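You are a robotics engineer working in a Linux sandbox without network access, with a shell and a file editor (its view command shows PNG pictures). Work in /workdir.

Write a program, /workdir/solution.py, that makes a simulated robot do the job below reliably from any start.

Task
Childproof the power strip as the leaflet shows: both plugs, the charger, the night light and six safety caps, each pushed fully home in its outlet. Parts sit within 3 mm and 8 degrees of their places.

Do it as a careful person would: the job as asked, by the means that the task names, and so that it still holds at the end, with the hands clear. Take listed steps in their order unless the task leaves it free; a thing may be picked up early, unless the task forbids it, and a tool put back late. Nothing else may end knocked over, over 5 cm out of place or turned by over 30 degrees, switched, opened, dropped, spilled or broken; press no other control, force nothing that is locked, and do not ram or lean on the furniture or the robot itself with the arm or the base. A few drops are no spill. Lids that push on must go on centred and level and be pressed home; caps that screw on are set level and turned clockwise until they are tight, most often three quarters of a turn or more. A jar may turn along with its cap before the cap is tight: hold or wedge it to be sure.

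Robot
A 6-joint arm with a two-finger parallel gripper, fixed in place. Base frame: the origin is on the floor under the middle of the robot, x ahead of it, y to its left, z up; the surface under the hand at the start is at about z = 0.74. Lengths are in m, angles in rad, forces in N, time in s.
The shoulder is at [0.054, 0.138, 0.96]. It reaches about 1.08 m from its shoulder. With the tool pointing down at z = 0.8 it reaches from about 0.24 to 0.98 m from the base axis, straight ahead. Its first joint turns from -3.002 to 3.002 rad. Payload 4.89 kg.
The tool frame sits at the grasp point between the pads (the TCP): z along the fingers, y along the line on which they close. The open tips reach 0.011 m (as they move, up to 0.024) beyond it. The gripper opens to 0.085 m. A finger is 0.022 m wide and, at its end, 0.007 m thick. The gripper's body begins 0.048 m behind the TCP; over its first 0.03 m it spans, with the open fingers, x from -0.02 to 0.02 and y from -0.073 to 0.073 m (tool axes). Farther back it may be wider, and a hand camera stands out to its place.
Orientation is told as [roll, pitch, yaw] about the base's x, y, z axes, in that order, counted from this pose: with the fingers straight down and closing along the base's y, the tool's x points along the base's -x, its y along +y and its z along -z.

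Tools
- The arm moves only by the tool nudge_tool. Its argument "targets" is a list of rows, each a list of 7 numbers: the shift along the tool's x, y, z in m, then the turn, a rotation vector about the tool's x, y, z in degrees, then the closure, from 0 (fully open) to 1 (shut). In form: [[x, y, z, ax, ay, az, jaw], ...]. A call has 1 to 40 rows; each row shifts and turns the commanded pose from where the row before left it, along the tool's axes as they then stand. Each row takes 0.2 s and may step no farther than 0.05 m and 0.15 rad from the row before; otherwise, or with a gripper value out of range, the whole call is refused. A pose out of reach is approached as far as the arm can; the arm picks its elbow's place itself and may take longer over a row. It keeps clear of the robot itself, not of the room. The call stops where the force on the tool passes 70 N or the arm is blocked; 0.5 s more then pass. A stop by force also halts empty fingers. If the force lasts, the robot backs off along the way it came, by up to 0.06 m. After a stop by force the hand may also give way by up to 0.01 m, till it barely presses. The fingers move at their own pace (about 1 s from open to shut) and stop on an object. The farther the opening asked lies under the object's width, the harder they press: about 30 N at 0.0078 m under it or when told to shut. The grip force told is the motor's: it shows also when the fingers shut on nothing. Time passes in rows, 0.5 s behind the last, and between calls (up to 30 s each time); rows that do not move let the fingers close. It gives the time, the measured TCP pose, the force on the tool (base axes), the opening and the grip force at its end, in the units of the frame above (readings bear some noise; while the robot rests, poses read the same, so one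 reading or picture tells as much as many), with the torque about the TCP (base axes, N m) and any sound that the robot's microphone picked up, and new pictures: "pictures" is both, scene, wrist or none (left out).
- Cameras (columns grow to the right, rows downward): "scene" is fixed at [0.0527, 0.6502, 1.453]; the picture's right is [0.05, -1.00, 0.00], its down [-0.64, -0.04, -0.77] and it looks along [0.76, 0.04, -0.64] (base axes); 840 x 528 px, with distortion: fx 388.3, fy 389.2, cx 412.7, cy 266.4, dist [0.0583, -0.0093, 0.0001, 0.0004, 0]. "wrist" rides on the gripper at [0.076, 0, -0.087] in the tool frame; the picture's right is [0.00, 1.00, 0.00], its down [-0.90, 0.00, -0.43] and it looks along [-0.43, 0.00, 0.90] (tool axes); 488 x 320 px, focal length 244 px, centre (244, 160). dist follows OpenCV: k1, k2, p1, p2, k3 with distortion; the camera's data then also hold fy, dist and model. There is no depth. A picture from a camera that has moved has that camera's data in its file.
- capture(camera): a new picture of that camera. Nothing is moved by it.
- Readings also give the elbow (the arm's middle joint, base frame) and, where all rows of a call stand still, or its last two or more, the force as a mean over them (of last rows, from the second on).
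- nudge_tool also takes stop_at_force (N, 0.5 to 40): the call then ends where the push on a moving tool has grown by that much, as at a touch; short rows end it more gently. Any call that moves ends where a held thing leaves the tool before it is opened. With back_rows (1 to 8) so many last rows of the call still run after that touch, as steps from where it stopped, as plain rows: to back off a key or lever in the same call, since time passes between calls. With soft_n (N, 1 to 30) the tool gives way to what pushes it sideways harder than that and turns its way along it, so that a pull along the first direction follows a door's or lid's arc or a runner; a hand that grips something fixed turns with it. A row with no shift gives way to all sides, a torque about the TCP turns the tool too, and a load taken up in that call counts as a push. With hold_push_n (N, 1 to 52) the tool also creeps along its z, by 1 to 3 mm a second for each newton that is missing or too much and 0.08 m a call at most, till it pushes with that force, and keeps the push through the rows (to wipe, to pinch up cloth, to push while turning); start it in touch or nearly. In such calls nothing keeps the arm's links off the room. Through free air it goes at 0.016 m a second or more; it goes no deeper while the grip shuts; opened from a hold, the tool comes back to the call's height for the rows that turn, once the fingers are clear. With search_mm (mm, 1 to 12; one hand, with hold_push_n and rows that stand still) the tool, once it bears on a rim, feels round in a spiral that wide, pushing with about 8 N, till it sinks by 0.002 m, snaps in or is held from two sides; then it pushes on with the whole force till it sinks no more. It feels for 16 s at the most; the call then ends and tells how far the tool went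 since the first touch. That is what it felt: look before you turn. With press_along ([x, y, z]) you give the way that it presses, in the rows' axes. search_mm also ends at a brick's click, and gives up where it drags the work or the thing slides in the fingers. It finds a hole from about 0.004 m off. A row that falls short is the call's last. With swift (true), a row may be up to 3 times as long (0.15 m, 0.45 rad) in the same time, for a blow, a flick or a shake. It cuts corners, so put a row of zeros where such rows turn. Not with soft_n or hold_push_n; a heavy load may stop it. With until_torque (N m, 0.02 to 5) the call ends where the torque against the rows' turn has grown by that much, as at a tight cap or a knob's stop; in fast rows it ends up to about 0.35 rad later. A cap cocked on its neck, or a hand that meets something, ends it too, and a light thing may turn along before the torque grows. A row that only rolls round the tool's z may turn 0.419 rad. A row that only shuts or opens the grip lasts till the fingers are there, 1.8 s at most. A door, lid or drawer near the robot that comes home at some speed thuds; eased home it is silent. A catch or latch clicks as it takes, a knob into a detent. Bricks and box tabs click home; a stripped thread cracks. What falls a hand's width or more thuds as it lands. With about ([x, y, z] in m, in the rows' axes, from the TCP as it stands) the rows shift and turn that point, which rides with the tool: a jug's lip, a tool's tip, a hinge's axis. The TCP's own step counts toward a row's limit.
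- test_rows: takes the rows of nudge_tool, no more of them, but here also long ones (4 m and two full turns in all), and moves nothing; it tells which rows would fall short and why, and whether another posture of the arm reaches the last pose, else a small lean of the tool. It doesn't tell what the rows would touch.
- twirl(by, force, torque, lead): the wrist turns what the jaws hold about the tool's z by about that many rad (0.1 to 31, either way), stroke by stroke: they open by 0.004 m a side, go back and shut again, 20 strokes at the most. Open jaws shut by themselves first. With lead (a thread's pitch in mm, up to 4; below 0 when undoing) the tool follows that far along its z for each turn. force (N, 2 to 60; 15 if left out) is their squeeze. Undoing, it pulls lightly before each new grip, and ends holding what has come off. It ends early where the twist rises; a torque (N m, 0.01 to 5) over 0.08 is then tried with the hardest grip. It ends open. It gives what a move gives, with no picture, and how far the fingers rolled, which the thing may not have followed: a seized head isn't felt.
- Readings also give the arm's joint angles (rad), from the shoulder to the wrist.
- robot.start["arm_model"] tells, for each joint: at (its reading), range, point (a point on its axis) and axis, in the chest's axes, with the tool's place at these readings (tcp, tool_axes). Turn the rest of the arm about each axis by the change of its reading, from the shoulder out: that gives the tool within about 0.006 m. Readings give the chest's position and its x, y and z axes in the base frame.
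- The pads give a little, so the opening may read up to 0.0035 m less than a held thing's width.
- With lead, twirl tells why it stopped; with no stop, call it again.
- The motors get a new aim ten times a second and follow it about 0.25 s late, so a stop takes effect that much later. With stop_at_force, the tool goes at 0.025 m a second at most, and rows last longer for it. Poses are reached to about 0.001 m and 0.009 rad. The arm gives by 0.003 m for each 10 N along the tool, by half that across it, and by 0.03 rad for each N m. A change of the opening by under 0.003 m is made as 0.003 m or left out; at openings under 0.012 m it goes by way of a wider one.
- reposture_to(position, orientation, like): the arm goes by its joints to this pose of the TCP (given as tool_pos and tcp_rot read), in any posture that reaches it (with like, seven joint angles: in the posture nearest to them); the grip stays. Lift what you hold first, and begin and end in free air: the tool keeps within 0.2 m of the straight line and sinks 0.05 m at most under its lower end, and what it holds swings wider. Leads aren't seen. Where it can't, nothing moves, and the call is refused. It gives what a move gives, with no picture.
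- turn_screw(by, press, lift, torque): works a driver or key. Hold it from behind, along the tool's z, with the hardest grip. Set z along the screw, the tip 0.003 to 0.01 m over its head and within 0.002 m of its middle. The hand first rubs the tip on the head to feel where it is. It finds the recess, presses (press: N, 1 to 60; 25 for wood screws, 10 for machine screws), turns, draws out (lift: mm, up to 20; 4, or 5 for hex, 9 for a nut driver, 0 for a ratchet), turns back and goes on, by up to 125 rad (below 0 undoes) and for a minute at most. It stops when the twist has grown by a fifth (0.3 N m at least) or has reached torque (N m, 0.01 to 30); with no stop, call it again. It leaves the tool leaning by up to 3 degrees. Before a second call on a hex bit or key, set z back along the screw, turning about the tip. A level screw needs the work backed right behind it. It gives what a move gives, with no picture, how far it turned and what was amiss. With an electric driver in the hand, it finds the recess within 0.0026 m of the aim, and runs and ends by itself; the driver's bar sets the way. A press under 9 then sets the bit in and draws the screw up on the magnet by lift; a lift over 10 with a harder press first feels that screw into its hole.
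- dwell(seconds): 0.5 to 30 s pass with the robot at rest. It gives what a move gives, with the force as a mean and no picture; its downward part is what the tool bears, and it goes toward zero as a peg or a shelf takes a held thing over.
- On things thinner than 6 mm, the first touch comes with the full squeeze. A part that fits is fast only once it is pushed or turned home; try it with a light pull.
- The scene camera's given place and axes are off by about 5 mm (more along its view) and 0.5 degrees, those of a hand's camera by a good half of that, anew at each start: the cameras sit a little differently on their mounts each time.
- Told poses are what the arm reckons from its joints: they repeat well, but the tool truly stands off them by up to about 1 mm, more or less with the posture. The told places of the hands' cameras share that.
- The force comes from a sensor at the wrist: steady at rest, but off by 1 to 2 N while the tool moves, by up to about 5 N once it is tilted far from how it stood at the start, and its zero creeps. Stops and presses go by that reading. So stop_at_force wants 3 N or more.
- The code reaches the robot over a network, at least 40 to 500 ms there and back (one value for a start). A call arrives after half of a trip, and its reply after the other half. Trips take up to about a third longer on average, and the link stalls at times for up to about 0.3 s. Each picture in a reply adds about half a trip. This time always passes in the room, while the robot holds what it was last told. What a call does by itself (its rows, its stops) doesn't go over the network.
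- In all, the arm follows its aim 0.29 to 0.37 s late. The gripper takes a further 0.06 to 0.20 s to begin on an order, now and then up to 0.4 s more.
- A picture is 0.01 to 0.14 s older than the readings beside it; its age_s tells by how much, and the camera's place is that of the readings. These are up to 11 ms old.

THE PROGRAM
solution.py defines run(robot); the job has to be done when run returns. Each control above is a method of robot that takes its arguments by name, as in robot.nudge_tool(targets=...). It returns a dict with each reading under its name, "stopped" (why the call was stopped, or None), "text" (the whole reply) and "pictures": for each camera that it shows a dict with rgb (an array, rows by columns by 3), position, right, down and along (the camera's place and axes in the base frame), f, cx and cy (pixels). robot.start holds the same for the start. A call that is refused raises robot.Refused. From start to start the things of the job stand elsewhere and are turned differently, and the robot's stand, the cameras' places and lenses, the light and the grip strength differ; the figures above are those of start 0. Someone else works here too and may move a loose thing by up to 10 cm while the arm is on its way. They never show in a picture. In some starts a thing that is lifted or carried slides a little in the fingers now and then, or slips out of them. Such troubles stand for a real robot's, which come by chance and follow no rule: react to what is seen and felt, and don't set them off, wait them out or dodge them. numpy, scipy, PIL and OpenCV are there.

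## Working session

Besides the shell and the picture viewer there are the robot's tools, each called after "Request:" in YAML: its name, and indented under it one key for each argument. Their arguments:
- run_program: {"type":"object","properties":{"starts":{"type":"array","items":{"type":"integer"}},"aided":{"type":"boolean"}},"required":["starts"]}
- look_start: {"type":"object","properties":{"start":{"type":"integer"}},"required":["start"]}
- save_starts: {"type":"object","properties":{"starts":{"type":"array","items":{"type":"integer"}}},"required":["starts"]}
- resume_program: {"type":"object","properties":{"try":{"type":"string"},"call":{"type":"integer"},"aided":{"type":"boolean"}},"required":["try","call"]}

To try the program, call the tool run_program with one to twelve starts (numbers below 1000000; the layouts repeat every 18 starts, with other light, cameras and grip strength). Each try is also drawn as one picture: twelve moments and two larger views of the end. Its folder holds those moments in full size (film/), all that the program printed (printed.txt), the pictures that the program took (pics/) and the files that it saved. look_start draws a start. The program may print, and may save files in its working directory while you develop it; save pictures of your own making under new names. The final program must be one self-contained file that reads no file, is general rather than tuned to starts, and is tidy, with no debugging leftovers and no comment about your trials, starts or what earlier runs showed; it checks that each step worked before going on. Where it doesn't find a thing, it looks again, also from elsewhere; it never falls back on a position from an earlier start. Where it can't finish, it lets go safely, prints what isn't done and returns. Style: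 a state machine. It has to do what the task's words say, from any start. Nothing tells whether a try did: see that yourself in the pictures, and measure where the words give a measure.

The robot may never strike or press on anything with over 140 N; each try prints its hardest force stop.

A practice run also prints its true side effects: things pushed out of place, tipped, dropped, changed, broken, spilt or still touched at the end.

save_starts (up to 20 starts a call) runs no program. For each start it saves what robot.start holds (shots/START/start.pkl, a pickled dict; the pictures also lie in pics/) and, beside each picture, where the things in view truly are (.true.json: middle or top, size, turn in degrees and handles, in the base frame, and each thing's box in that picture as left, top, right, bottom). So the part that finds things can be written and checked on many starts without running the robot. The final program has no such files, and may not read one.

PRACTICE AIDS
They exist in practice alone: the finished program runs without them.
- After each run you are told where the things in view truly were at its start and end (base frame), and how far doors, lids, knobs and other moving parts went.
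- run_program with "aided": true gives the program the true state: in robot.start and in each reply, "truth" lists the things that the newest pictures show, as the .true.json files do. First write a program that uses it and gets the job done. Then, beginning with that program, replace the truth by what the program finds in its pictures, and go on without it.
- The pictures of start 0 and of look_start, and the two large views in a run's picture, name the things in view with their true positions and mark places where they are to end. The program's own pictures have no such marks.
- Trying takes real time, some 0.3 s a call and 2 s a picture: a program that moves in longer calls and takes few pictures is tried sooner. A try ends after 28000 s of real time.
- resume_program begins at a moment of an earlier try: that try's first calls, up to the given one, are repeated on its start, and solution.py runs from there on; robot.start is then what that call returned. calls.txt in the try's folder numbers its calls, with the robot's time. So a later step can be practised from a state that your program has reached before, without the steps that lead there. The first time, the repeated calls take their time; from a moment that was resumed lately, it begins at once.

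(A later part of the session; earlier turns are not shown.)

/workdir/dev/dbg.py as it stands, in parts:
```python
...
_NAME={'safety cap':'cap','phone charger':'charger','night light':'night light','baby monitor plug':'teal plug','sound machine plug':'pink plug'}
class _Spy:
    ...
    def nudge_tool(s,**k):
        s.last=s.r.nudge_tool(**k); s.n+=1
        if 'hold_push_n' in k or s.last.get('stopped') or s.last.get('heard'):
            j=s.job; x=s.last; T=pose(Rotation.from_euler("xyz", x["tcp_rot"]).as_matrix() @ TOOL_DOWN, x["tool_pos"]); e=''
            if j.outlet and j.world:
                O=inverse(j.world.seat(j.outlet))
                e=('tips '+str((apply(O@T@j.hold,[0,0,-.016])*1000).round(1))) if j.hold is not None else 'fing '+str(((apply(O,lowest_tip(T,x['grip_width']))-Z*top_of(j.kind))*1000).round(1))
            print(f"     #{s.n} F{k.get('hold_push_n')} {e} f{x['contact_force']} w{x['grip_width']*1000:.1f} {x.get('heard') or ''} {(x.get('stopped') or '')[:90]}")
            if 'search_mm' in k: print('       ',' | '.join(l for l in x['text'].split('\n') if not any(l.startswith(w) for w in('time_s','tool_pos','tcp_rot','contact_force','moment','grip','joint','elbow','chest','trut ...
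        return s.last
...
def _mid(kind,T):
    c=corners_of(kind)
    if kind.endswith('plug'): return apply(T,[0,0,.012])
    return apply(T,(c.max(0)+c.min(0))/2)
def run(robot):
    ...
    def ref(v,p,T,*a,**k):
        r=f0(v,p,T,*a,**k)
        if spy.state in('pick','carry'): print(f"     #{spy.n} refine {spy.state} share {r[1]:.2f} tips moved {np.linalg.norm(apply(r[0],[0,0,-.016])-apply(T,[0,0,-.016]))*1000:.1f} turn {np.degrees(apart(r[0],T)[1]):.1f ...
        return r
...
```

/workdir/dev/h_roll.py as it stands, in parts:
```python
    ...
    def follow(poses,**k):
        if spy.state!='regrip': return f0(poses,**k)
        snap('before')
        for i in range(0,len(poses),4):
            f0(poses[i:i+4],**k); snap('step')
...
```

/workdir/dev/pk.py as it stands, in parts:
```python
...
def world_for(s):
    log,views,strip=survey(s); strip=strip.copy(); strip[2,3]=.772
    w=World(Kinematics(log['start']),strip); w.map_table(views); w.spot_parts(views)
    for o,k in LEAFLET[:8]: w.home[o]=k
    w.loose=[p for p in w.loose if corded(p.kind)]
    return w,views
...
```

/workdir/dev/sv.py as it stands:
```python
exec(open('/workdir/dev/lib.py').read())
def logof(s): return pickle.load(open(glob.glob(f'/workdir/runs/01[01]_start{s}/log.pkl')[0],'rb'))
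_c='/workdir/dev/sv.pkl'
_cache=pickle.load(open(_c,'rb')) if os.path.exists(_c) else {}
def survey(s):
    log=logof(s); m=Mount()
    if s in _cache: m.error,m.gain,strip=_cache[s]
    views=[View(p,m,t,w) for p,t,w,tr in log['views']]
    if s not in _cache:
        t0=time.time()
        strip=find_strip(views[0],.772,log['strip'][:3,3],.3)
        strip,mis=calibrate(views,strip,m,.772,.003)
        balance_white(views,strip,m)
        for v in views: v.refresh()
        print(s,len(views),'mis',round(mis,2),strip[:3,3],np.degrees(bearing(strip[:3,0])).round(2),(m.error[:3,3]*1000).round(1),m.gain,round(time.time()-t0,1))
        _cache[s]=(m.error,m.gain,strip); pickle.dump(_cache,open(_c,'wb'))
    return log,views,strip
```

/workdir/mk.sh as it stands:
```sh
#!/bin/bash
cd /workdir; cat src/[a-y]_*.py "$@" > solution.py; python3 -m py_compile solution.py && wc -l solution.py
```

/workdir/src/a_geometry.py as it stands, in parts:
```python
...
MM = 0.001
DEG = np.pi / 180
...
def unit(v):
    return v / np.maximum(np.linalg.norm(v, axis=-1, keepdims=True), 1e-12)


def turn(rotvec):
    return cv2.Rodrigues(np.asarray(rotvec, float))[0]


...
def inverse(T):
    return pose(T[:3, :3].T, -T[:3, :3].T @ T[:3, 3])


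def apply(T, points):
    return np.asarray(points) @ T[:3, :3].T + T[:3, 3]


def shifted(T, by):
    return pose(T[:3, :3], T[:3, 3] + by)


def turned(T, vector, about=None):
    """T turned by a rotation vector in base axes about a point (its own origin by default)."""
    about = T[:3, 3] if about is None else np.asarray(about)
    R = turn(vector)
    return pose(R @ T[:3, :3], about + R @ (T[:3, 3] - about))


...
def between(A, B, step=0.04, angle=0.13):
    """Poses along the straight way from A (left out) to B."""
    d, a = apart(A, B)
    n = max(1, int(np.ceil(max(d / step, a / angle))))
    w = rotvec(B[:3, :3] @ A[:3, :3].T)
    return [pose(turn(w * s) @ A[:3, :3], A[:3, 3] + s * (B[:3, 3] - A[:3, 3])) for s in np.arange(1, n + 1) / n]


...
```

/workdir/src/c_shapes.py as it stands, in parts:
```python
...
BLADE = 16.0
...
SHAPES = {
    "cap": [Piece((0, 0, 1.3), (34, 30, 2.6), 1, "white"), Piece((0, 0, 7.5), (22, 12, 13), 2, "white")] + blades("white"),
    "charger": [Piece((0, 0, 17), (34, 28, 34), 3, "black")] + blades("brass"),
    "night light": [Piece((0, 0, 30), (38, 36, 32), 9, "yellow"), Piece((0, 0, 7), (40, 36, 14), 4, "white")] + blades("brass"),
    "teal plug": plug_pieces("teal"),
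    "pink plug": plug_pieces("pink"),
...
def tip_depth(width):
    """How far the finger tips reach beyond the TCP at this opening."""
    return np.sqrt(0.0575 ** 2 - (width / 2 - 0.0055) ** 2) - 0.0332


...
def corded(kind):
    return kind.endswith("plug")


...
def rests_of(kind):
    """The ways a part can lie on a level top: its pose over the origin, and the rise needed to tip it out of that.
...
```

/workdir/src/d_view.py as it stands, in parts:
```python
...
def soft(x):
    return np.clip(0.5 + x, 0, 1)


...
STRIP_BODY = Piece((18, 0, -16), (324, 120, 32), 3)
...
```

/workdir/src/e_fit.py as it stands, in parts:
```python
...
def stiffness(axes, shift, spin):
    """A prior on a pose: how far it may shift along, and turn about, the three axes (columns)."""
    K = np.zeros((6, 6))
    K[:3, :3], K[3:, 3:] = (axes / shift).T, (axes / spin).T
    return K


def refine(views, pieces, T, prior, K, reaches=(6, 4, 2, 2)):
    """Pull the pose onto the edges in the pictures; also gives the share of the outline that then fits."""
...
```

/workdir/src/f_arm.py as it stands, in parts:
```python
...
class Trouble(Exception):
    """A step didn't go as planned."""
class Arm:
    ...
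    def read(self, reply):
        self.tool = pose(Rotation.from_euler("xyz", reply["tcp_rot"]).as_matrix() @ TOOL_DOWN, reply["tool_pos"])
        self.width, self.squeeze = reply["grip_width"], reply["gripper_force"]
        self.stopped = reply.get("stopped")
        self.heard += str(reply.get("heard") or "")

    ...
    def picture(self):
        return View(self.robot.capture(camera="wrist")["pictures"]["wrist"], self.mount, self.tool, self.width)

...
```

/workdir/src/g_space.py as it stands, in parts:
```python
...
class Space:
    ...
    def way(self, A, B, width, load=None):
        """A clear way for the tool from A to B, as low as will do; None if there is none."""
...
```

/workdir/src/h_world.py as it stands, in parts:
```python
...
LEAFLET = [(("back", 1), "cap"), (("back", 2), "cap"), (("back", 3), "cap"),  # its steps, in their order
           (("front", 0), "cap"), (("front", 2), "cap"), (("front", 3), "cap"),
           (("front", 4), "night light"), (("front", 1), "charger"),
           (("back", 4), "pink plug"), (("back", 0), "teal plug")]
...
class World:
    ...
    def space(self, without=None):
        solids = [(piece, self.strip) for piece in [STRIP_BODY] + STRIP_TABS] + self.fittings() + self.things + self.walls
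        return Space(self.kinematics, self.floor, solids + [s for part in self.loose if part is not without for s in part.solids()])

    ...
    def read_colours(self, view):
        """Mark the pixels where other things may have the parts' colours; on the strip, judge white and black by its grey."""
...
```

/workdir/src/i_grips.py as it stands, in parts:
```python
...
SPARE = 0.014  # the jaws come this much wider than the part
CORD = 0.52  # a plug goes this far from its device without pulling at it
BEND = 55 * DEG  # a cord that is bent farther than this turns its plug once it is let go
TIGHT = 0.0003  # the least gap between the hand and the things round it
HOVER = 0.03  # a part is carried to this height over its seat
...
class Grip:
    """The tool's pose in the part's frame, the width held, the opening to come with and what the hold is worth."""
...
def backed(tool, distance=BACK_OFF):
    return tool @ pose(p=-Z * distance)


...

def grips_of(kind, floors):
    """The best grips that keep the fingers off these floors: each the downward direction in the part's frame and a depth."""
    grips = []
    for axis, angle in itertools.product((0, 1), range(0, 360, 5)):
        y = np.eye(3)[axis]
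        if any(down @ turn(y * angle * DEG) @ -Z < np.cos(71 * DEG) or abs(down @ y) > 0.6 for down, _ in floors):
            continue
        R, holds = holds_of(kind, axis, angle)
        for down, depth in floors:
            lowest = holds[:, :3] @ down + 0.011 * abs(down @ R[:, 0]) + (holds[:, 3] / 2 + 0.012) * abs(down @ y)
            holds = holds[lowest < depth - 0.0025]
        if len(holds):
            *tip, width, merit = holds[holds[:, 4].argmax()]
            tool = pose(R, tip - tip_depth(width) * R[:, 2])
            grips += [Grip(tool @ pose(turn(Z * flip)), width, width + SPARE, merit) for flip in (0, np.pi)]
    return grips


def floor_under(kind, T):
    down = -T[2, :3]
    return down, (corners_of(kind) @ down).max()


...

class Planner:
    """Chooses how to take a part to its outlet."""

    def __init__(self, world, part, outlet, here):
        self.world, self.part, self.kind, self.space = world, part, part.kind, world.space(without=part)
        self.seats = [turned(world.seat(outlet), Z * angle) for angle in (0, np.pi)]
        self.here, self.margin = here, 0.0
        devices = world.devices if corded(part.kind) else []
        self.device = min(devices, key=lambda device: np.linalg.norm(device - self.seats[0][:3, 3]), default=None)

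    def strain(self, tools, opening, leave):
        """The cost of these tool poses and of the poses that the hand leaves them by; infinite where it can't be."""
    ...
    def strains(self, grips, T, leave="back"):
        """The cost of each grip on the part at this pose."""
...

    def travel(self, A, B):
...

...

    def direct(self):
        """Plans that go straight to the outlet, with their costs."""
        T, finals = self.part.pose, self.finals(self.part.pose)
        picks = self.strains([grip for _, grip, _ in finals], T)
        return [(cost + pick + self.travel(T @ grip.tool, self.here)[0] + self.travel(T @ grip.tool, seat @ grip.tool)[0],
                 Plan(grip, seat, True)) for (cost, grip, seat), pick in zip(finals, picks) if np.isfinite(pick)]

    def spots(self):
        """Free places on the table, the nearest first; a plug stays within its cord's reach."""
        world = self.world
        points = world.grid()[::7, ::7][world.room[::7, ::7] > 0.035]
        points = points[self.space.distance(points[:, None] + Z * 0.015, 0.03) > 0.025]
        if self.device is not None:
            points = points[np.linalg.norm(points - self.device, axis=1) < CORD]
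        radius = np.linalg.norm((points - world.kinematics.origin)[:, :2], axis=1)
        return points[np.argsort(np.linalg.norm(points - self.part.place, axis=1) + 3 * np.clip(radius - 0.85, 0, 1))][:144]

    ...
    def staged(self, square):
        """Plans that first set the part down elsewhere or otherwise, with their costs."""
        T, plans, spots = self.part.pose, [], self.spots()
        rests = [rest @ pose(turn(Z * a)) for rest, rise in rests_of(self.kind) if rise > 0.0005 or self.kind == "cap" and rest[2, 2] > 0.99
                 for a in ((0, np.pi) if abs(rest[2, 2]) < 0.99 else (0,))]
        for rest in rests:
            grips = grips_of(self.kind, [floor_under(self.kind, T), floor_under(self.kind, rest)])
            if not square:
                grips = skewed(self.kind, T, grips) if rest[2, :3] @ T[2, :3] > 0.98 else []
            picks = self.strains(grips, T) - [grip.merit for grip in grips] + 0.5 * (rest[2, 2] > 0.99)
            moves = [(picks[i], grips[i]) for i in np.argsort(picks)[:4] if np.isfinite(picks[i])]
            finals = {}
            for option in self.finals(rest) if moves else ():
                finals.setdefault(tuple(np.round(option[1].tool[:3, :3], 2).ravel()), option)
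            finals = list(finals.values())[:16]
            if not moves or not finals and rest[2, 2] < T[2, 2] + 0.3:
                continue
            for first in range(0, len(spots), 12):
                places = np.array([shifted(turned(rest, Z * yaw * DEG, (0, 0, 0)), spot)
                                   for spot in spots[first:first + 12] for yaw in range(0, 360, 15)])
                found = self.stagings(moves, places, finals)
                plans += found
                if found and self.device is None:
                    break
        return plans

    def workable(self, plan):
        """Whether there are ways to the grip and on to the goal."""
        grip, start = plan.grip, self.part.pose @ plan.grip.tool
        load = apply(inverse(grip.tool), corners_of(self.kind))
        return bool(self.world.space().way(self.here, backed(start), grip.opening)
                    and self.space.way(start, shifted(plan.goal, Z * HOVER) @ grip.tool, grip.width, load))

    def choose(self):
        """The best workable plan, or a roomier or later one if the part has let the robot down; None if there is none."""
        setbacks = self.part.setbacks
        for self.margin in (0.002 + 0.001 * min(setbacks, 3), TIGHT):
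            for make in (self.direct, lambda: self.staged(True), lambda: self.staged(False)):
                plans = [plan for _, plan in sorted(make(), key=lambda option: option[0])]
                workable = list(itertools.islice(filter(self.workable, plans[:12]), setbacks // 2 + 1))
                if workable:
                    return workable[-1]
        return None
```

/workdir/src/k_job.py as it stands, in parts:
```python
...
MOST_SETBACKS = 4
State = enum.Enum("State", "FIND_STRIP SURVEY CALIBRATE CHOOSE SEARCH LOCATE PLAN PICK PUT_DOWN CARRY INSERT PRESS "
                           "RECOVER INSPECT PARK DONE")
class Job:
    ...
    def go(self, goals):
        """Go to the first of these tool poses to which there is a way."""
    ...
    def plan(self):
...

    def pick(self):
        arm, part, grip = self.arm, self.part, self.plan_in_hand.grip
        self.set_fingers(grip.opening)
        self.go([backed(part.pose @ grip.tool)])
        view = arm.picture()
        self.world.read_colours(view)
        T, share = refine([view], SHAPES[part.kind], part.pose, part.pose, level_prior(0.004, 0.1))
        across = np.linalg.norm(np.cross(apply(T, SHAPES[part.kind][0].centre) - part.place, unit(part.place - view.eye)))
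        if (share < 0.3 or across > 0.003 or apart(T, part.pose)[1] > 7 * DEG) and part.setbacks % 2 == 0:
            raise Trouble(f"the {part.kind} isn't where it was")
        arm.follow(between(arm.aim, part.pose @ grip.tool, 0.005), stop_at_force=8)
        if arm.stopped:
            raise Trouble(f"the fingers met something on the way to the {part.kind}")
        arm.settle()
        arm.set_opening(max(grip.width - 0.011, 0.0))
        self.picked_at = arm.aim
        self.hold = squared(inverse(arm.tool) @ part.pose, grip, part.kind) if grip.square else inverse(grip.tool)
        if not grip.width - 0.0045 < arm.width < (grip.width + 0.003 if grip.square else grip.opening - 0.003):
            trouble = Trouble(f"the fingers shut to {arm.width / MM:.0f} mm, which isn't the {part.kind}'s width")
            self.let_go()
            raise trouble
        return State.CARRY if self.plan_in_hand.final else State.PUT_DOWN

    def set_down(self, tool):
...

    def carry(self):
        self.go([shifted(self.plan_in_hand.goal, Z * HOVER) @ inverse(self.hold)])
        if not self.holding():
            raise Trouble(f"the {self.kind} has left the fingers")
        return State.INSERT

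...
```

View /tmp/a.png

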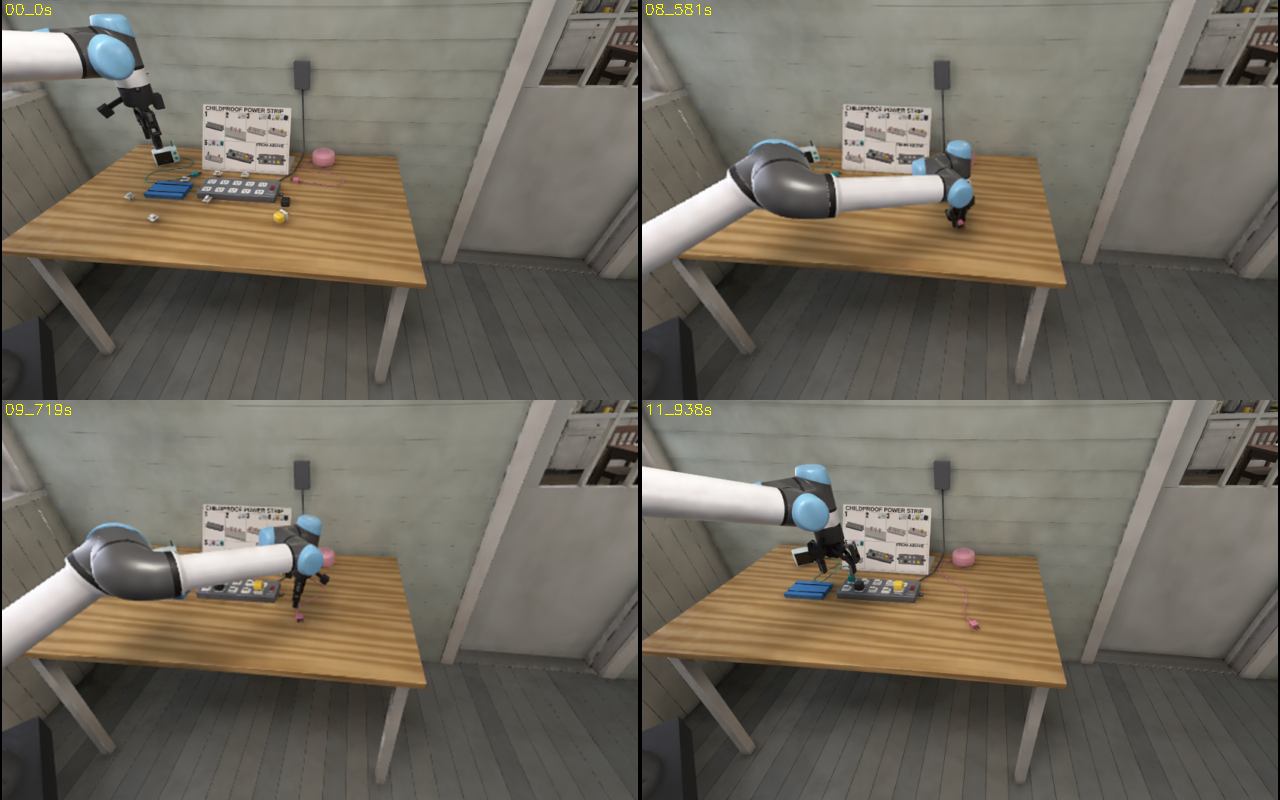

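```bash
cd /workdir && cp -r src /tmp/src_016 && python3 - <<'EOF'
import re
p='src/i_grips.py'; s=open(p).read()
s=s.replace('''BEND = 55 * DEG  # a cord that is bent farther than this turns its plug once it is let go
''','''BEND = 10 * DEG  # a cord that is bent farther than this turns its plug once it is let go
LEAN = 18 * DEG  # a plug is righted until the fingers stand at this angle to it
''')
s=s.replace('''def grips_of(kind, floors):
    """The best grips that keep the fingers off these floors: each the downward direction in the part's frame and a depth."""
    grips = []
    for axis, angle in itertools.product((0, 1), range(0, 360, 5)):
        y = np.eye(3)[axis]
        if any(down @ turn(y * angle * DEG) @ -Z < np.cos(71 * DEG) or abs(down @ y) > 0.6 for down, _ in floors):
            continue
''','''def grips_of(kind, floors, steepest=71 * DEG):
    """The best grips that keep the fingers off these floors: each the downward direction in the part's frame and a depth."""
    grips = []
    for axis, angle in itertools.product((0, 1), range(0, 360, 5)):
        y = np.eye(3)[axis]
        if any(down @ turn(y * angle * DEG) @ -Z < np.cos(steepest) or abs(down @ y) > 0.6 for down, _ in floors):
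            continue
''')
s=s.replace('''class Planner:
''','''def lean_of(tool):
    """The angle between the fingers and the z axis of the frame that the tool's pose is given in."""
    return np.arccos(np.clip(-tool[..., 2, 2], -1, 1))


def pivoted(kind, grip, lean):
    """The tool's poses in the part's frame as the part turns between the pads, until it has this angle to the fingers."""
    body, tools = SHAPES[kind][0], [grip.tool]
    side = body.centre + body.half * np.array(list(itertools.product([0], *2 * [np.linspace(-0.85, 0.85, 21)])))
    step = unit(np.cross(Z, grip.tool[:3, 2])) * (lean_of(grip.tool) - lean) / 16
    for _ in range(16):
        x, _, z = apply(inverse(tools[-1]), side).T
        pinched = soft(np.minimum(0.011 - np.abs(x), tip_depth(grip.width) - z) / MM) + 1e-6
        tools.append(turned(tools[-1], step, np.average(side, 0, pinched)))
    return tools


class Planner:
''')
s=s.replace('''    def spots(self):''','''    def righting(self, grip, lean=LEAN):
        """How to turn a plug upright in this grip by pushing its blades against the strip's back wall.

        Gives the cost, the tool's poses along that stroke, the grip that it leaves and the seat; None if there is no room.
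        """
        strip, tools, options = self.world.strip, pivoted(self.kind, grip, lean), []
        seat = max(self.seats, key=lambda seat: (seat @ grip.tool)[:3, 2] @ strip[:3, 1])
        tip = np.array([0, -0.0032 * seat[:3, 1] @ strip[:3, 1], -BLADE * MM])
        righted = Grip(tools[-1], grip.width, grip.opening, grip.merit)
        turning, outlet = lean_of(grip.tool) - lean, apply(inverse(strip), seat[:3, 3])
        for u, first, last in itertools.product(np.array([0, 0.25, 0.5, 0.75]) * outlet[0], (0.55, 0.8), (0, 8 * DEG)):
            stroke = []
            for s, tool in zip(np.linspace(0, 1, len(tools)), tools):
                T = turned(seat, -strip[:3, 0] * (last + (1 - s) * first * turning))
                wall = apply(strip, [outlet[0] - u, STRIP_BODY.half[1] - 0.05 * s * turning * 0.06, 0.003 * s - 0.012])
                stroke.append(shifted(T, wall - apply(T, tip)) @ tool)
            cost = self.strain(stroke[::4], grip.width + SPARE, "up").mean() + 3 * abs(u) + 0.3 * first - last
            options.append((cost, stroke))
        cost, stroke = min(options, key=lambda option: option[0])
        cost += self.strains([righted], seat, "up")[0] + 1.5 * (tools[-1][2, 0] > 0)
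        return (cost, stroke, righted, seat) if np.isfinite(cost) else None

    def levers(self, T):
        """Grips in which a plug that lay as at T can be righted: cost, grip and seat, the best first."""
        grips = grips_of(self.kind, [floor_under(self.kind, T), (-Z, -0.007)], 91 * DEG) if corded(self.kind) else []
        options = [(self.righting(grip), grip) for grip in grips if lean_of(grip.tool) > 34 * DEG and abs(grip.tool[0, 1]) > 0.9]
        return sorted([(way[0] + lean_of(grip.tool) - grip.merit, grip, way[3]) for way, grip in options if way], key=lambda option: option[0])

    def spots(self):''')
s=s.replace('''    def direct(self):
        """Plans that go straight to the outlet, with their costs."""
        T, finals = self.part.pose, self.finals(self.part.pose)
''','''    def direct(self, finals):
        """Plans that take one of these grips straight to the outlet, with their costs."""
        T = self.part.pose
''')
s=s.replace('''            for option in self.finals(rest) if moves else ():''','''            for option in (self.levers(rest) or self.finals(rest)) if moves else ():''')
s=s.replace('''        return bool(self.world.space().way(self.here, backed(start), grip.opening)
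                    and self.space.way(start, shifted(plan.goal, Z * HOVER) @ grip.tool, grip.width, load))
''','''        end = self.righting(grip)[1][0] if plan.final and self.unfit(grip, plan.goal) else plan.goal @ grip.tool
        return bool(self.world.space().way(self.here, backed(start), grip.opening)
                    and self.space.way(start, shifted(end, Z * HOVER), grip.width, load))

    def unfit(self, grip, seat):
        """Whether the hand lacks the room or the reach to set the part into this seat with this grip."""
        return lean_of(grip.tool) > 71 * DEG or np.isinf(self.strains([grip], seat, "up")[0])
''')
s=s.replace('''        setbacks = self.part.setbacks
        for self.margin in (0.002 + 0.001 * min(setbacks, 3), TIGHT):
            for make in (self.direct, lambda: self.staged(True), lambda: self.staged(False)):
''','''        T, setbacks = self.part.pose, self.part.setbacks
        for self.margin in (0.002 + 0.001 * min(setbacks, 3), TIGHT):
            for make in (lambda: self.direct(self.finals(T)), lambda: self.direct(self.levers(T)),
                         lambda: self.staged(True), lambda: self.staged(False)):
''')
open(p,'w').write(s)
EOF
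cat > dev/pk3.py <<'EOF'
exec(open('/workdir/dev/pk.py').read().split("if __name__")[0])
for s in map(int,sys.argv[1:]):
    w,views=world_for(s); part=[p for p in w.loose if p.kind=='pink plug'][0]
    PL=Planner(w,part,('back',4),views[0].tool)
    rest=[r for r,rise in rests_of('pink plug') if abs(r[2,1])>.99][0]
    t0=time.time(); L=PL.levers(rest); print(s,len(L),round(time.time()-t0,1),'s')
    for c,g,seat in L[:int(os.environ.get('N',30))]:
        cost,stroke,r,_=PL.righting(g)
        print(f"  c{c:.2f} lean{np.degrees(lean_of(g.tool)):.0f} cam{'front' if g.tool[2,0]<0 else 'back'} m{g.merit:.2f} tip{(apply(g.tool,Z*tip_depth(.026))*1000).round(1)} -> {(apply(r.tool,Z*tip_depth(.026))*1000).round(1)} tool lean {np.degrees(lean_of(stroke[0])):.0f}>{np.degrees(lean_of(stroke[-1])):.0f} u{apply(inverse(w.strip),stroke[0][:3,3])[0]:.3f}")
EOF
python3 dev/pk3.py 3; N=2 python3 dev/pk3.py 4 14 1 5 17
```

```text
3 24 4.0 s
  c0.37 lean35 camfront m0.45 tip[ 0.   2.5 15.9] -> [ 0.   4.1 16.2] tool lean 18>10 u0.112
  c0.54 lean40 camfront m0.37 tip[ 0.   2.6 17.1] -> [ 0.   4.4 17.5] tool lean 20>10 u0.112
  c0.63 lean45 camfront m0.37 tip[ 0.   1.4 18.2] -> [ 0.   3.3 18.3] tool lean 22>10 u0.112
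  c0.75 lean50 camfront m0.34 tip[ 0.   1.1 18.9] -> [ 0.   3.2 18.6] tool lean 24>10 u0.112
  c0.79 lean55 camfront m0.39 tip[ 0.   0.2 19. ] -> [ 0.   2.3 18.2] tool lean 27>10 u0.112
  c0.84 lean60 camfront m0.44 tip[ 0.  -0.8 19.3] -> [ 0.   1.4 17.8] tool lean 29>10 u0.112
  c0.90 lean65 camfront m0.48 tip[ 0.  -1.6 19.9] -> [ 0.   0.5 17.4] tool lean 31>10 u0.112
  c1.00 lean70 camfront m0.52 tip[ 0.  -2.4 20.6] -> [ 0.  -0.5 17.1] tool lean 33>10 u0.084
  c1.02 lean80 camfront m0.70 tip[ 0.  -4.2 20.4] -> [ 0.  -1.8 15. ] tool lean 22>10 u0.084
  c1.02 lean90 camfront m0.89 tip[ 0. -6. 21.] -> [ 0.  -3.3 13.1] tool lean 24>10 u0.084
  c1.06 lean85 camfront m0.75 tip[ 0.  -4.6 20.6] -> [ 0.  -2.1 14.4] tool lean 23>10 u0.084
  c1.06 lean75 camfront m0.57 tip[ 0.  -2.8 20.5] -> [ 0.  -0.7 16.4] tool lean 21>10 u0.084
  c1.87 lean35 camback m0.45 tip[ 0.   2.5 15.9] -> [ 0.   4.1 16.2] tool lean 18>10 u0.112
  c2.04 lean40 camback m0.37 tip[ 0.   2.6 17.1] -> [ 0.   4.4 17.5] tool lean 20>10 u0.112
  c2.13 lean45 camback m0.37 tip[ 0.   1.4 18.2] -> [ 0.   3.3 18.3] tool lean 22>10 u0.112
  c2.25 lean50 camback m0.34 tip[ 0.   1.1 18.9] -> [ 0.   3.2 18.6] tool lean 24>10 u0.112
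  c2.29 lean55 camback m0.39 tip[ 0.   0.2 19. ] -> [ 0.   2.3 18.2] tool lean 27>10 u0.112
  c2.34 lean60 camback m0.44 tip[ 0.  -0.8 19.3] -> [ 0.   1.4 17.8] tool lean 29>10 u0.112
  c2.40 lean65 camback m0.48 tip[ 0.  -1.6 19.9] -> [ 0.   0.5 17.4] tool lean 31>10 u0.112
  c2.46 lean70 camback m0.52 tip[ 0.  -2.4 20.6] -> [ 0.  -0.5 17.1] tool lean 33>10 u0.112
  c2.48 lean80 camback m0.70 tip[ 0.  -4.2 20.4] -> [ 0.  -1.8 15. ] tool lean 38>10 u0.112
  c2.51 lean75 camback m0.57 tip[ 0.  -2.8 20.5] -> [ 0.  -0.7 16.4] tool lean 36>10 u0.112
  c2.52 lean90 camback m0.89 tip[ 0. -6. 21.] -> [ 0.  -3.3 13.1] tool lean 24>10 u0.084
  c2.53 lean85 camback m0.75 tip[ 0.  -4.6 20.6] -> [ 0.  -2.1 14.4] tool lean 40>10 u0.112
4 24 4.0 s
  c0.38 lean35 camfront m0.45 tip[ 0.   2.5 15.9] -> [ 0.   4.1 16.2] tool lean 18>10 u0.112
  c0.54 lean40 camfront m0.37 tip[ 0.   2.6 17.1] -> [ 0.   4.4 17.5] tool lean 20>10 u0.112
14 24 3.8 s
  c0.29 lean35 camfront m0.45 tip[ 0.   2.5 15.9] -> [ 0.   4.1 16.2] tool lean 18>10 u0.112
  c0.47 lean40 camfront m0.37 tip[ 0.   2.6 17.1] -> [ 0.   4.4 17.5] tool lean 20>10 u0.112
1 24 3.8 s
  c0.29 lean35 camfront m0.45 tip[ 0.   2.5 15.9] -> [ 0.   4.1 16.2] tool lean 18>10 u0.112
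  c0.47 lean40 camfront m0.37 tip[ 0.   2.6 17.1] -> [ 0.   4.4 17.5] tool lean 20>10 u0.112
5 24 3.7 s
  c0.29 lean35 camfront m0.45 tip[ 0.   2.5 15.9] -> [ 0.   4.1 16.2] tool lean 18>10 u0.112
  c0.47 lean40 camfront m0.37 tip[ 0.   2.6 17.1] -> [ 0.   4.4 17.5] tool lean 20>10 u0.112
17 24 3.8 s
  c0.29 lean35 camfront m0.45 tip[ 0.   2.5 15.9] -> [ 0.   4.1 16.2] tool lean 18>10 u0.112
  c0.47 lean40 camfront m0.37 tip[ 0.   2.6 17.1] -> [ 0.   4.4 17.5] tool lean 20>10 u0.112
```

```bash
cd /workdir && python3 - <<'EOF'
p='src/k_job.py'; s=open(p).read()
s=s.replace('''PICK PUT_DOWN CARRY INSERT PRESS "''','''PICK PUT_DOWN RIGHT CARRY INSERT PRESS "''')
s=s.replace('''        return State.CARRY if self.plan_in_hand.final else State.PUT_DOWN
''','''        return State.RIGHT if self.plan_in_hand.final else State.PUT_DOWN
''')
s=s.replace('''    def carry(self):
''','''    def right(self):
        """If need be, turn a plug upright between the pads: its blades are pushed against the strip's back wall."""
        arm, plan, back = self.arm, self.plan_in_hand, self.world.strip[:3, 1]
        planner = Planner(self.world, self.part, self.outlet, arm.aim)
        for _ in range(4):
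            if not planner.unfit(plan.grip, plan.goal):
                return State.CARRY
            way = planner.righting(plan.grip)
            if way is None:
                break
            _, stroke, righted, plan.goal = way
            self.go([shifted(stroke[0], 0.006 * back)])
            arm.follow(between(arm.aim, stroke[0]) + stroke[1:], stop_at_force=25)
            clear = shifted(arm.aim, 0.008 * back)
            arm.travel([clear] + between(clear, shifted(clear, 0.03 * Z), 0.015))
            view = arm.picture()
            self.world.read_colours(view)
            T = arm.tool @ inverse(righted.tool)
            T, share = refine([view], SHAPES[self.kind], T, T, stiffness(T[:3, :3], [0.0005, 0.005, 0.005], [0.3, 0.01, 0.01]), (14, 9, 6, 4, 2, 2))
            self.hold = inverse(arm.tool) @ T
            plan.grip = Grip(inverse(self.hold), plan.grip.width, plan.grip.opening, plan.grip.merit)
        raise Trouble(f"the {self.kind} can't be turned upright")

    def carry(self):
''')
open(p,'w').write(s)
p='dev/dbg.py'; s=open(p).read()
s=s.replace('''        if spy.state in('pick','carry'): print(''','''        if spy.state=='right':
            ts=[t for t in spy.truth or [] if _NAME.get(t['name'])==job.kind]; tl=lambda A:np.degrees(np.arccos(min(1,A[2,2])))
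            G_=inverse(r[0])@job.arm.tool
            print(f"     #{spy.n} righted share {r[1]:.2f} lean {np.degrees(lean_of(G_)):.1f} tip {(apply(G_,Z*tip_depth(.026))*1000).round(1)} tilt pred {tl(T):.1f} fit {tl(r[0]):.1f} ({np.degrees(np.arcsin(r[0][:3,2]@job.world.strip[:3,1])):.1f})",*[f"true {t['tilt']} err {(apply(inverse(job.world.strip),_mid(job.kind,r[0]))-apply(inverse(job.world.strip),t['centre'])).round(4)*1000}" for t in ts])
        if spy.state in('pick','carry'): print(''')
s=s.replace("if 'hold_push_n' in k or s.last.get('stopped') or s.last.get('heard'):","if 'hold_push_n' in k or s.last.get('stopped') or s.last.get('heard') or s.state=='right' and 'stop_at_force' in k:")
open(p,'w').write(s)
EOF
cat > dev/h_pink.py <<'EOF'
ONLY=['night light','pink plug']
def HOOK(job,spy):
    for o,k in LEAFLET:
        if k not in ONLY: job.setbacks[o]=99
    G=globals(); G['MOST_SETBACKS']=1
    job.inspect=lambda: State.DONE
EOF
./mk.sh dev/dbg.py dev/h_pink.py
```

```text
1798 solution.py
```

Request:
run_program:
  starts: [0,3]
  aided: true

```text
start 0: the program ran to its end; ended at 294 s after 135 calls; force stops 0; side effects: ps hush cord is still touched; picture: runs/017_start0/film.png
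truly, at the start (base frame, m): safety cap middle [0.411, 0.441, 0.755], turned -123.0 degrees; safety cap middle [0.638, 0.365, 0.755], turned -164.0 degrees; safety cap middle [0.6, 0.612, 0.755], turned 137.0 degrees; safety cap middle [0.592, 0.701, 0.755], turned -38.0 degrees; safety cap middle [0.774, 0.624, 0.755], turned -131.0 degrees; safety cap middle [0.544, 0.441, 0.755], turned 164.0 degrees; phone charger middle [0.784, 0.255, 0.754], turned -19.0 degrees; night light middle [0.832, 0.178, 0.758], turned -32.0 degrees; baby monitor plug middle [0.651, 0.736, 0.749], turned -138.0 degrees; sound machine plug middle [0.975, 0.352, 0.749], turned 51.0 degrees
truly, at the end (base frame, m): safety cap middle [0.411, 0.441, 0.755], turned -123.0 degrees; safety cap middle [0.638, 0.365, 0.755], turned -164.0 degrees; safety cap middle [0.6, 0.612, 0.755], turned 137.0 degrees; safety cap middle [0.592, 0.701, 0.755], turned -38.0 degrees; safety cap middle [0.774, 0.624, 0.755], turned -131.0 degrees; safety cap middle [0.544, 0.441, 0.755], turned 164.0 degrees; phone charger middle [0.784, 0.255, 0.754], turned -19.0 degrees; night light middle [0.795, 0.38, 0.787], turned 135.0 degrees; baby monitor plug middle [0.651, 0.736, 0.749], turned -138.0 degrees; sound machine plug middle [0.837, 0.421, 0.787], turned 135.0 degrees; sound machine cord middle [0.934, 0.409, 0.769]; leaflet middle [0.921, 0.696, 0.873], turned -41.0 degrees; sound machine middle [1.17, 0.452, 0.773], turned -39.0 degrees; cap holder middle [0.484, 0.668, 0.75], turned -58.0 degrees
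#107 press: the pink plug stands 3.1 mm proud
#135 press: the pink plug stands 3.0 mm proud
#135 Not done: cap in the back row, outlet 2; cap in the back row, outlet 3; cap in the back row, outlet 4; cap in the front row, outlet 1; cap in the front row, out
SETBACKS 794 stagings 1 snaps 1

start 3: the program ran to its end; ended at 258 s after 109 calls; force stops 0; side effects: ps hush cord is still touched; picture: runs/017_start3/film.png
truly, at the start (base frame, m): safety cap middle [0.483, 0.42, 0.755], turned 107.0 degrees; safety cap middle [0.895, 0.493, 0.755], turned 149.0 degrees; safety cap middle [0.803, 0.583, 0.755], turned -49.0 degrees; safety cap middle [0.45, 0.63, 0.755], turned 29.0 degrees; safety cap middle [0.684, 0.413, 0.755], turned -138.0 degrees; safety cap middle [0.669, 0.622, 0.755], turned 139.0 degrees; phone charger middle [0.928, 0.208, 0.754], turned -45.0 degrees; night light middle [0.858, 0.13, 0.758], turned -82.0 degrees; baby monitor plug middle [0.726, 0.655, 0.749], turned -98.0 degrees; sound machine plug middle [1.058, 0.32, 0.749], turned 39.0 degrees
truly, at the end (base frame, m): safety cap middle [0.483, 0.42, 0.755], turned 107.0 degrees; safety cap middle [0.895, 0.493, 0.755], turned 149.0 degrees; safety cap middle [0.803, 0.583, 0.755], turned -49.0 degrees; safety cap middle [0.45, 0.63, 0.755], turned 29.0 degrees; safety cap middle [0.684, 0.413, 0.755], turned -138.0 degrees; safety cap middle [0.669, 0.622, 0.755], turned 139.0 degrees; phone charger middle [0.928, 0.208, 0.754], turned -45.0 degrees; night light middle [0.866, 0.309, 0.787], turned 135.0 degrees; baby monitor plug middle [0.726, 0.655, 0.749], turned -98.0 degrees; sound machine plug middle [0.908, 0.351, 0.784], turned 135.0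 degrees; sound machine cord middle [1.035, 0.353, 0.775]; leaflet middle [0.986, 0.608, 0.873], turned -46.0 degrees; sound machine middle [1.269, 0.378, 0.773], turned -51.0 degrees; cap holder middle [0.59, 0.591, 0.75], turned -45.0 degrees
#109 Not done: cap in the back row, outlet 2; cap in the back row, outlet 3; cap in the back row, outlet 4; cap in the front row, outlet 1; cap in the front row, out
SETBACKS 792 stagings 1 snaps 2
```

```bash
cd /workdir && for s in 0 3; do grep "pink" -A400 runs/017_start$s/detail.txt | cut -c1-200 | head -60; done
```

```text
[117s #56-56 cpu0.0] choose ('back', 4) ('pink plug', array([0.976, 0.349, 0.753]), 0.89) loose 9
   #61 recognise pink plug n2 share 0.82 at [0.967 0.359 0.75 ] tilt 90.0 err [ 1.1 -0.7  0.9] yaw -1.0 truetilt 90
[127s #56-61 cpu0.7] locate 
[127s #61-61 cpu7.6] plan final False sq True w26 m0.67 tilt 45>45 to [0.883 0.254 0.749]
     #64 refine pick share 0.82 tips moved 1.8 turn 0.6
[151s #61-67 cpu0.1] pick w26.1 F29.4
     #70 FNone tips [ 150.4 -101.4  -22. ] f[-0.2, 2.4, 0.4] w26.1  stopped in row 5: force; 
     #71 F1.5 tips [ 150.4 -101.4  -22.3] f[-0.1, 2.4, 0.3] w26.1  
[173s #67-73 cpu0.1] put_down 
   #79 recognise pink plug n2 share 0.81 at [0.884 0.252 0.751] tilt 90.0 err [ 0.3 -0.1  1.1] yaw 1.3 truetilt 88
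[184s #73-79 cpu0.7] locate 
[184s #79-79 cpu2.7] plan final True sq True w26 m0.89 tilt 0>90 to [0.837 0.42  0.772]
     #82 refine pick share 0.66 tips moved 0.6 turn 1.4
[200s #79-85 cpu0.1] pick w26.1 F29.8
     #87 FNone tips [-0.2  3.6 18.7] f[6.4, 7.3, 0.2] w26.1  
     #89 righted share 0.77 lean 21.8 tip [ 0.7  1.6 15.9] tilt pred 7.7 fit 11.5 (11.5) true 14 err [ 1.   0.7 -0.2]
[210s #85-89 cpu0.2] right 
[212s #89-90 cpu0.0] carry 
     #92 F9 tips [  0.1   1.4 -10.3] f[0.0, 1.0, 1.9] w26.1  stopped in row 3: it sank and bears again, or is held from two sides; e i
        mean force: [-0.08, 2.03, 4.72] | the tool went since the first touch: [0.0003, -0.0002, -0.0056]
     #93 F22 tips [ -0.2   1.4 -12.7] f[-3.7, 0.0, 20.6] w26.1  
     #94 F2 tips [ -0.2   1.4 -12.7] f[0.5, 1.7, 3.0] w26.1  
[224s #90-96 cpu0.0] insert 
     #101 FNone fing [0.5 0.8 4. ] f[0.3, 0.0, 1.3] w12.9  stopped in row 6: force; 
     #102 F5 fing [0.5 0.8 4. ] f[-0.5, -0.2, 5.8] w12.9  
     #103 F38 fing [ 0.7 -0.1  2.6] f[-7.6, -3.0, 37.7] w13.5  
     #104 F5 fing [0.4 0.3 3.4] f[-1.0, -0.3, 6.2] w13.2  
     #105 F50 fing [0.7 0.3 1.9] f[-9.9, -5.7, 48.9] w13.5  
     #106 F5 fing [0.3 0.1 3.1] f[-1.8, -0.2, 6.8] w13.2  
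[242s #96-107 cpu0.1] press 
press: the pink plug stands 3.1 mm proud
[242s #107-107 cpu0.0] recover 
[242s #107-107 cpu0.0] choose ('back', 4) ('pink plug', array([0.837, 0.42 , 0.786]), 0.92) loose 9
   #112 recognise pink plug n2 share 0.69 at [0.837 0.42  0.777] tilt 0.8 err [ 0.3 -0.7  1.7] yaw -0.3 truetilt 1
[251s #107-112 cpu0.7] locate 
[251s #112-112 cpu0.5] plan final True sq True w26 m1.04 tilt 1>0 to [0.837 0.42  0.772]
     #115 refine pick share 0.84 tips moved 0.7 turn 0.1
[264s #112-118 cpu0.2] pick w26.1 F29.8
[264s #118-118 cpu0.0] right 
[265s #118-119 cpu0.0] carry 
     #121 F9 tips [-0.  -0.2 -9.9] f[0.7, 0.4, 1.3] w26.1  stopped in row 3: it sank and bears again, or is held from two sides; e i
        mean force: [-0.42, 0.15, 5.14] | the tool went since the first touch: [0.0001, 0.0002, -0.0059]
     #122 F22 tips [ -0.3  -0.2 -12.1] f[-3.9, -1.4, 21.7] w26.1  
     #123 F2 tips [ -0.3  -0.2 -12.1] f[0.3, 0.0, 1.2] w26.1  
[277s #119-125 cpu0.0] insert 
     #129 FNone fing [-0.2  0.1  4. ] f[0.1, 0.4, 1.6] w12.9  stopped in row 5: force; 
     #130 F5 fing [-0.   0.6  4. ] f[-0.3, -0.1, 4.6] w13.2  
     #131 F38 fing [-0.1  0.7  2.5] f[-6.9, -2.5, 36.5] w13.5  
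     #132 F5 fing [-0.1  0.7  3. ] f[-0.7, 0.4, 5.1] w13.2  
     #133 F50 fing [ 0.  -0.1  2.2] f[-10.0, -2.9, 48.7] w13.2  
     #134 F5 fing [0.4 1.7 3. ] f[-0.7, -0.3, 5.0] w13.2  stopped in row 3: the held thing left the tool; e is now the measured one
[294s #125-135 cpu0.1] press 
press: the pink plug stands 3.0 mm proud
[294s #135-135 cpu0.0] recover 
[294s #135-135 cpu0.0] choose None ('pink plug', array([0.837, 0.42 , 0.786]), 0.88) loose 9
Not done: cap in the back row, outlet 2; cap in the back row, outlet 3; cap in the back row, outlet 4; cap in the front row, outlet 1; cap in the front row, outlet 3; cap in the front row, outlet 4; c
[119s #56-56 cpu0.0] choose ('back', 4) ('pink plug', array([1.059, 0.318, 0.752]), 0.9) loose 9
   #61 recognise pink plug n2 share 0.86 at [1.05  0.33  0.748] tilt 85.3 err [-0.5  0.8  0.4] yaw -1.3 truetilt 90
[128s #56-61 cpu0.7] locate 
[128s #61-61 cpu7.5] plan final False sq False w26 m-1.18 tilt 40>31 to [0.916 0.105 0.749]
     #65 refine pick share 0.90 tips moved 1.0 turn 0.7
[155s #61-68 cpu0.2] pick w39.0 F43.9
     #71 FNone tips [ 180.1 -183.6  -20.1] f[1.8, 1.1, -1.2] w39.0  stopped in row 5: force; 
     #72 F1.5 tips [ 180.7 -183.8  -20.9] f[0.3, 0.9, 4.4] w39.0  
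[177s #68-74 cpu0.1] put_down 
   #79 recognise pink plug n2 share 0.86 at [0.925 0.105 0.75 ] tilt 82.8 err [-0.1  1.   1.1] yaw -0.0 truetilt 85
[186s #74-79 cpu0.6] locate 
[186s #79-79 cpu2.9] plan final True sq True w26 m0.90 tilt 3>80 to [0.908 0.351 0.772]
     #82 refine pick share 0.88 tips moved 0.3 turn 0.1
[203s #79-85 cpu0.1] pick w25.9 F43.5
     #87 FNone tips [-28.7   9.5  13.6] f[12.8, 12.6, 1.0] w25.9  
     #89 righted share 0.76 lean 33.3 tip [-0.6  2.  17.7] tilt pred 7.8 fit 23.1 (23.1) true 21 err [-0.6  1.8 -1.9]
     #91 FNone tips [-28.9  29.4  -8.1] f[11.3, 10.5, -4.6] w25.9  
     #93 righted share 0.83 lean 25.0 tip [-0.8  3.3 17.9] tilt pred 7.9 fit 14.9 (14.9) true 10 err [-1.1  1.9 -1.9]
[223s #85-93 cpu0.4] right 
[226s #93-94 cpu0.0] carry 
     #97 F9 tips [ -0.5  -0.2 -10.1] f[-0.6, -2.1, 0.1] w25.9  stopped in row 3: it sank and bears again, or is held from two sides; e i
        mean force: [-0.25, -1.64, 6.72] | the tool went since the first touch: [0.001, 0.0007, -0.0033]
     #98 F22 tips [ -0.4  -0.1 -10.2] f[-4.8, -2.6, 21.7] w25.9  
     #99 F2 tips [ -0.5  -0.1 -10.3] f[0.8, -1.0, 1.8] w25.9  
[244s #94-101 cpu0.0] insert 
     #105 FNone fing [-0.1 -0.   6.9] f[0.3, -0.1, 0.7] w12.8  stopped in row 5: force; 
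     #106 F5 fing [-0.1 -0.1  6.8] f[0.0, -0.2, 4.8] w12.8  
     #107 F38 fing [ 0.1 -0.9  0.4] f[-6.0, -2.5, 29.6] w13.1 snap 
     #108 F5 fing [ 0.  -0.6  0.5] f[-0.9, -2.8, 5.7] w12.8  
[258s #101-109 cpu0.0] press 
[258s #109-109 cpu0.0] choose None None loose 8
Not done: cap in the back row, outlet 2; cap in the back row, outlet 3; cap in the back row, outlet 4; cap in the front row, outlet 1; cap in the front row, outlet 3; cap in the front row, outlet 4; c
```

```bash
cd /workdir && cat > /tmp/v.py <<'EOF'
import sys,pickle,glob,cv2,numpy as np
run=sys.argv[1]; ns=list(map(int,sys.argv[2].split(','))); sc=float(sys.argv[3]) if len(sys.argv)>3 else 1
log=pickle.load(open(glob.glob(f'/workdir/runs/{run}/log.pkl')[0],'rb'))
print([(n,st) for n,st,*_ in log['pics'] if min(ns)-30<n<max(ns)+30])
ims=[]
for n,st,p,*_ in log['pics']:
    if n in ns:
        im=cv2.resize(np.asarray(p['rgb'])[...,::-1].copy(),None,fx=sc,fy=sc,interpolation=cv2.INTER_CUBIC); cv2.putText(im,f'{n} {st}',(4,14),0,.5,(0,255,255),1); ims.append(im)
cols=int(sys.argv[4]) if len(sys.argv)>4 else 2
while len(ims)%cols: ims.append(ims[0]*0)
cv2.imwrite('/tmp/a.png',np.vstack([np.hstack(ims[i:i+cols]) for i in range(0,len(ims),cols)]))
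EOF
cp /tmp/v.py dev/v.py; python3 dev/v.py 017_start0 89,110,112,115 1.4
```

```text
[(61, 'locate'), (64, 'pick'), (77, 'locate'), (79, 'locate'), (82, 'pick'), (89, 'right'), (110, 'locate'), (112, 'locate'), (115, 'pick')]
```

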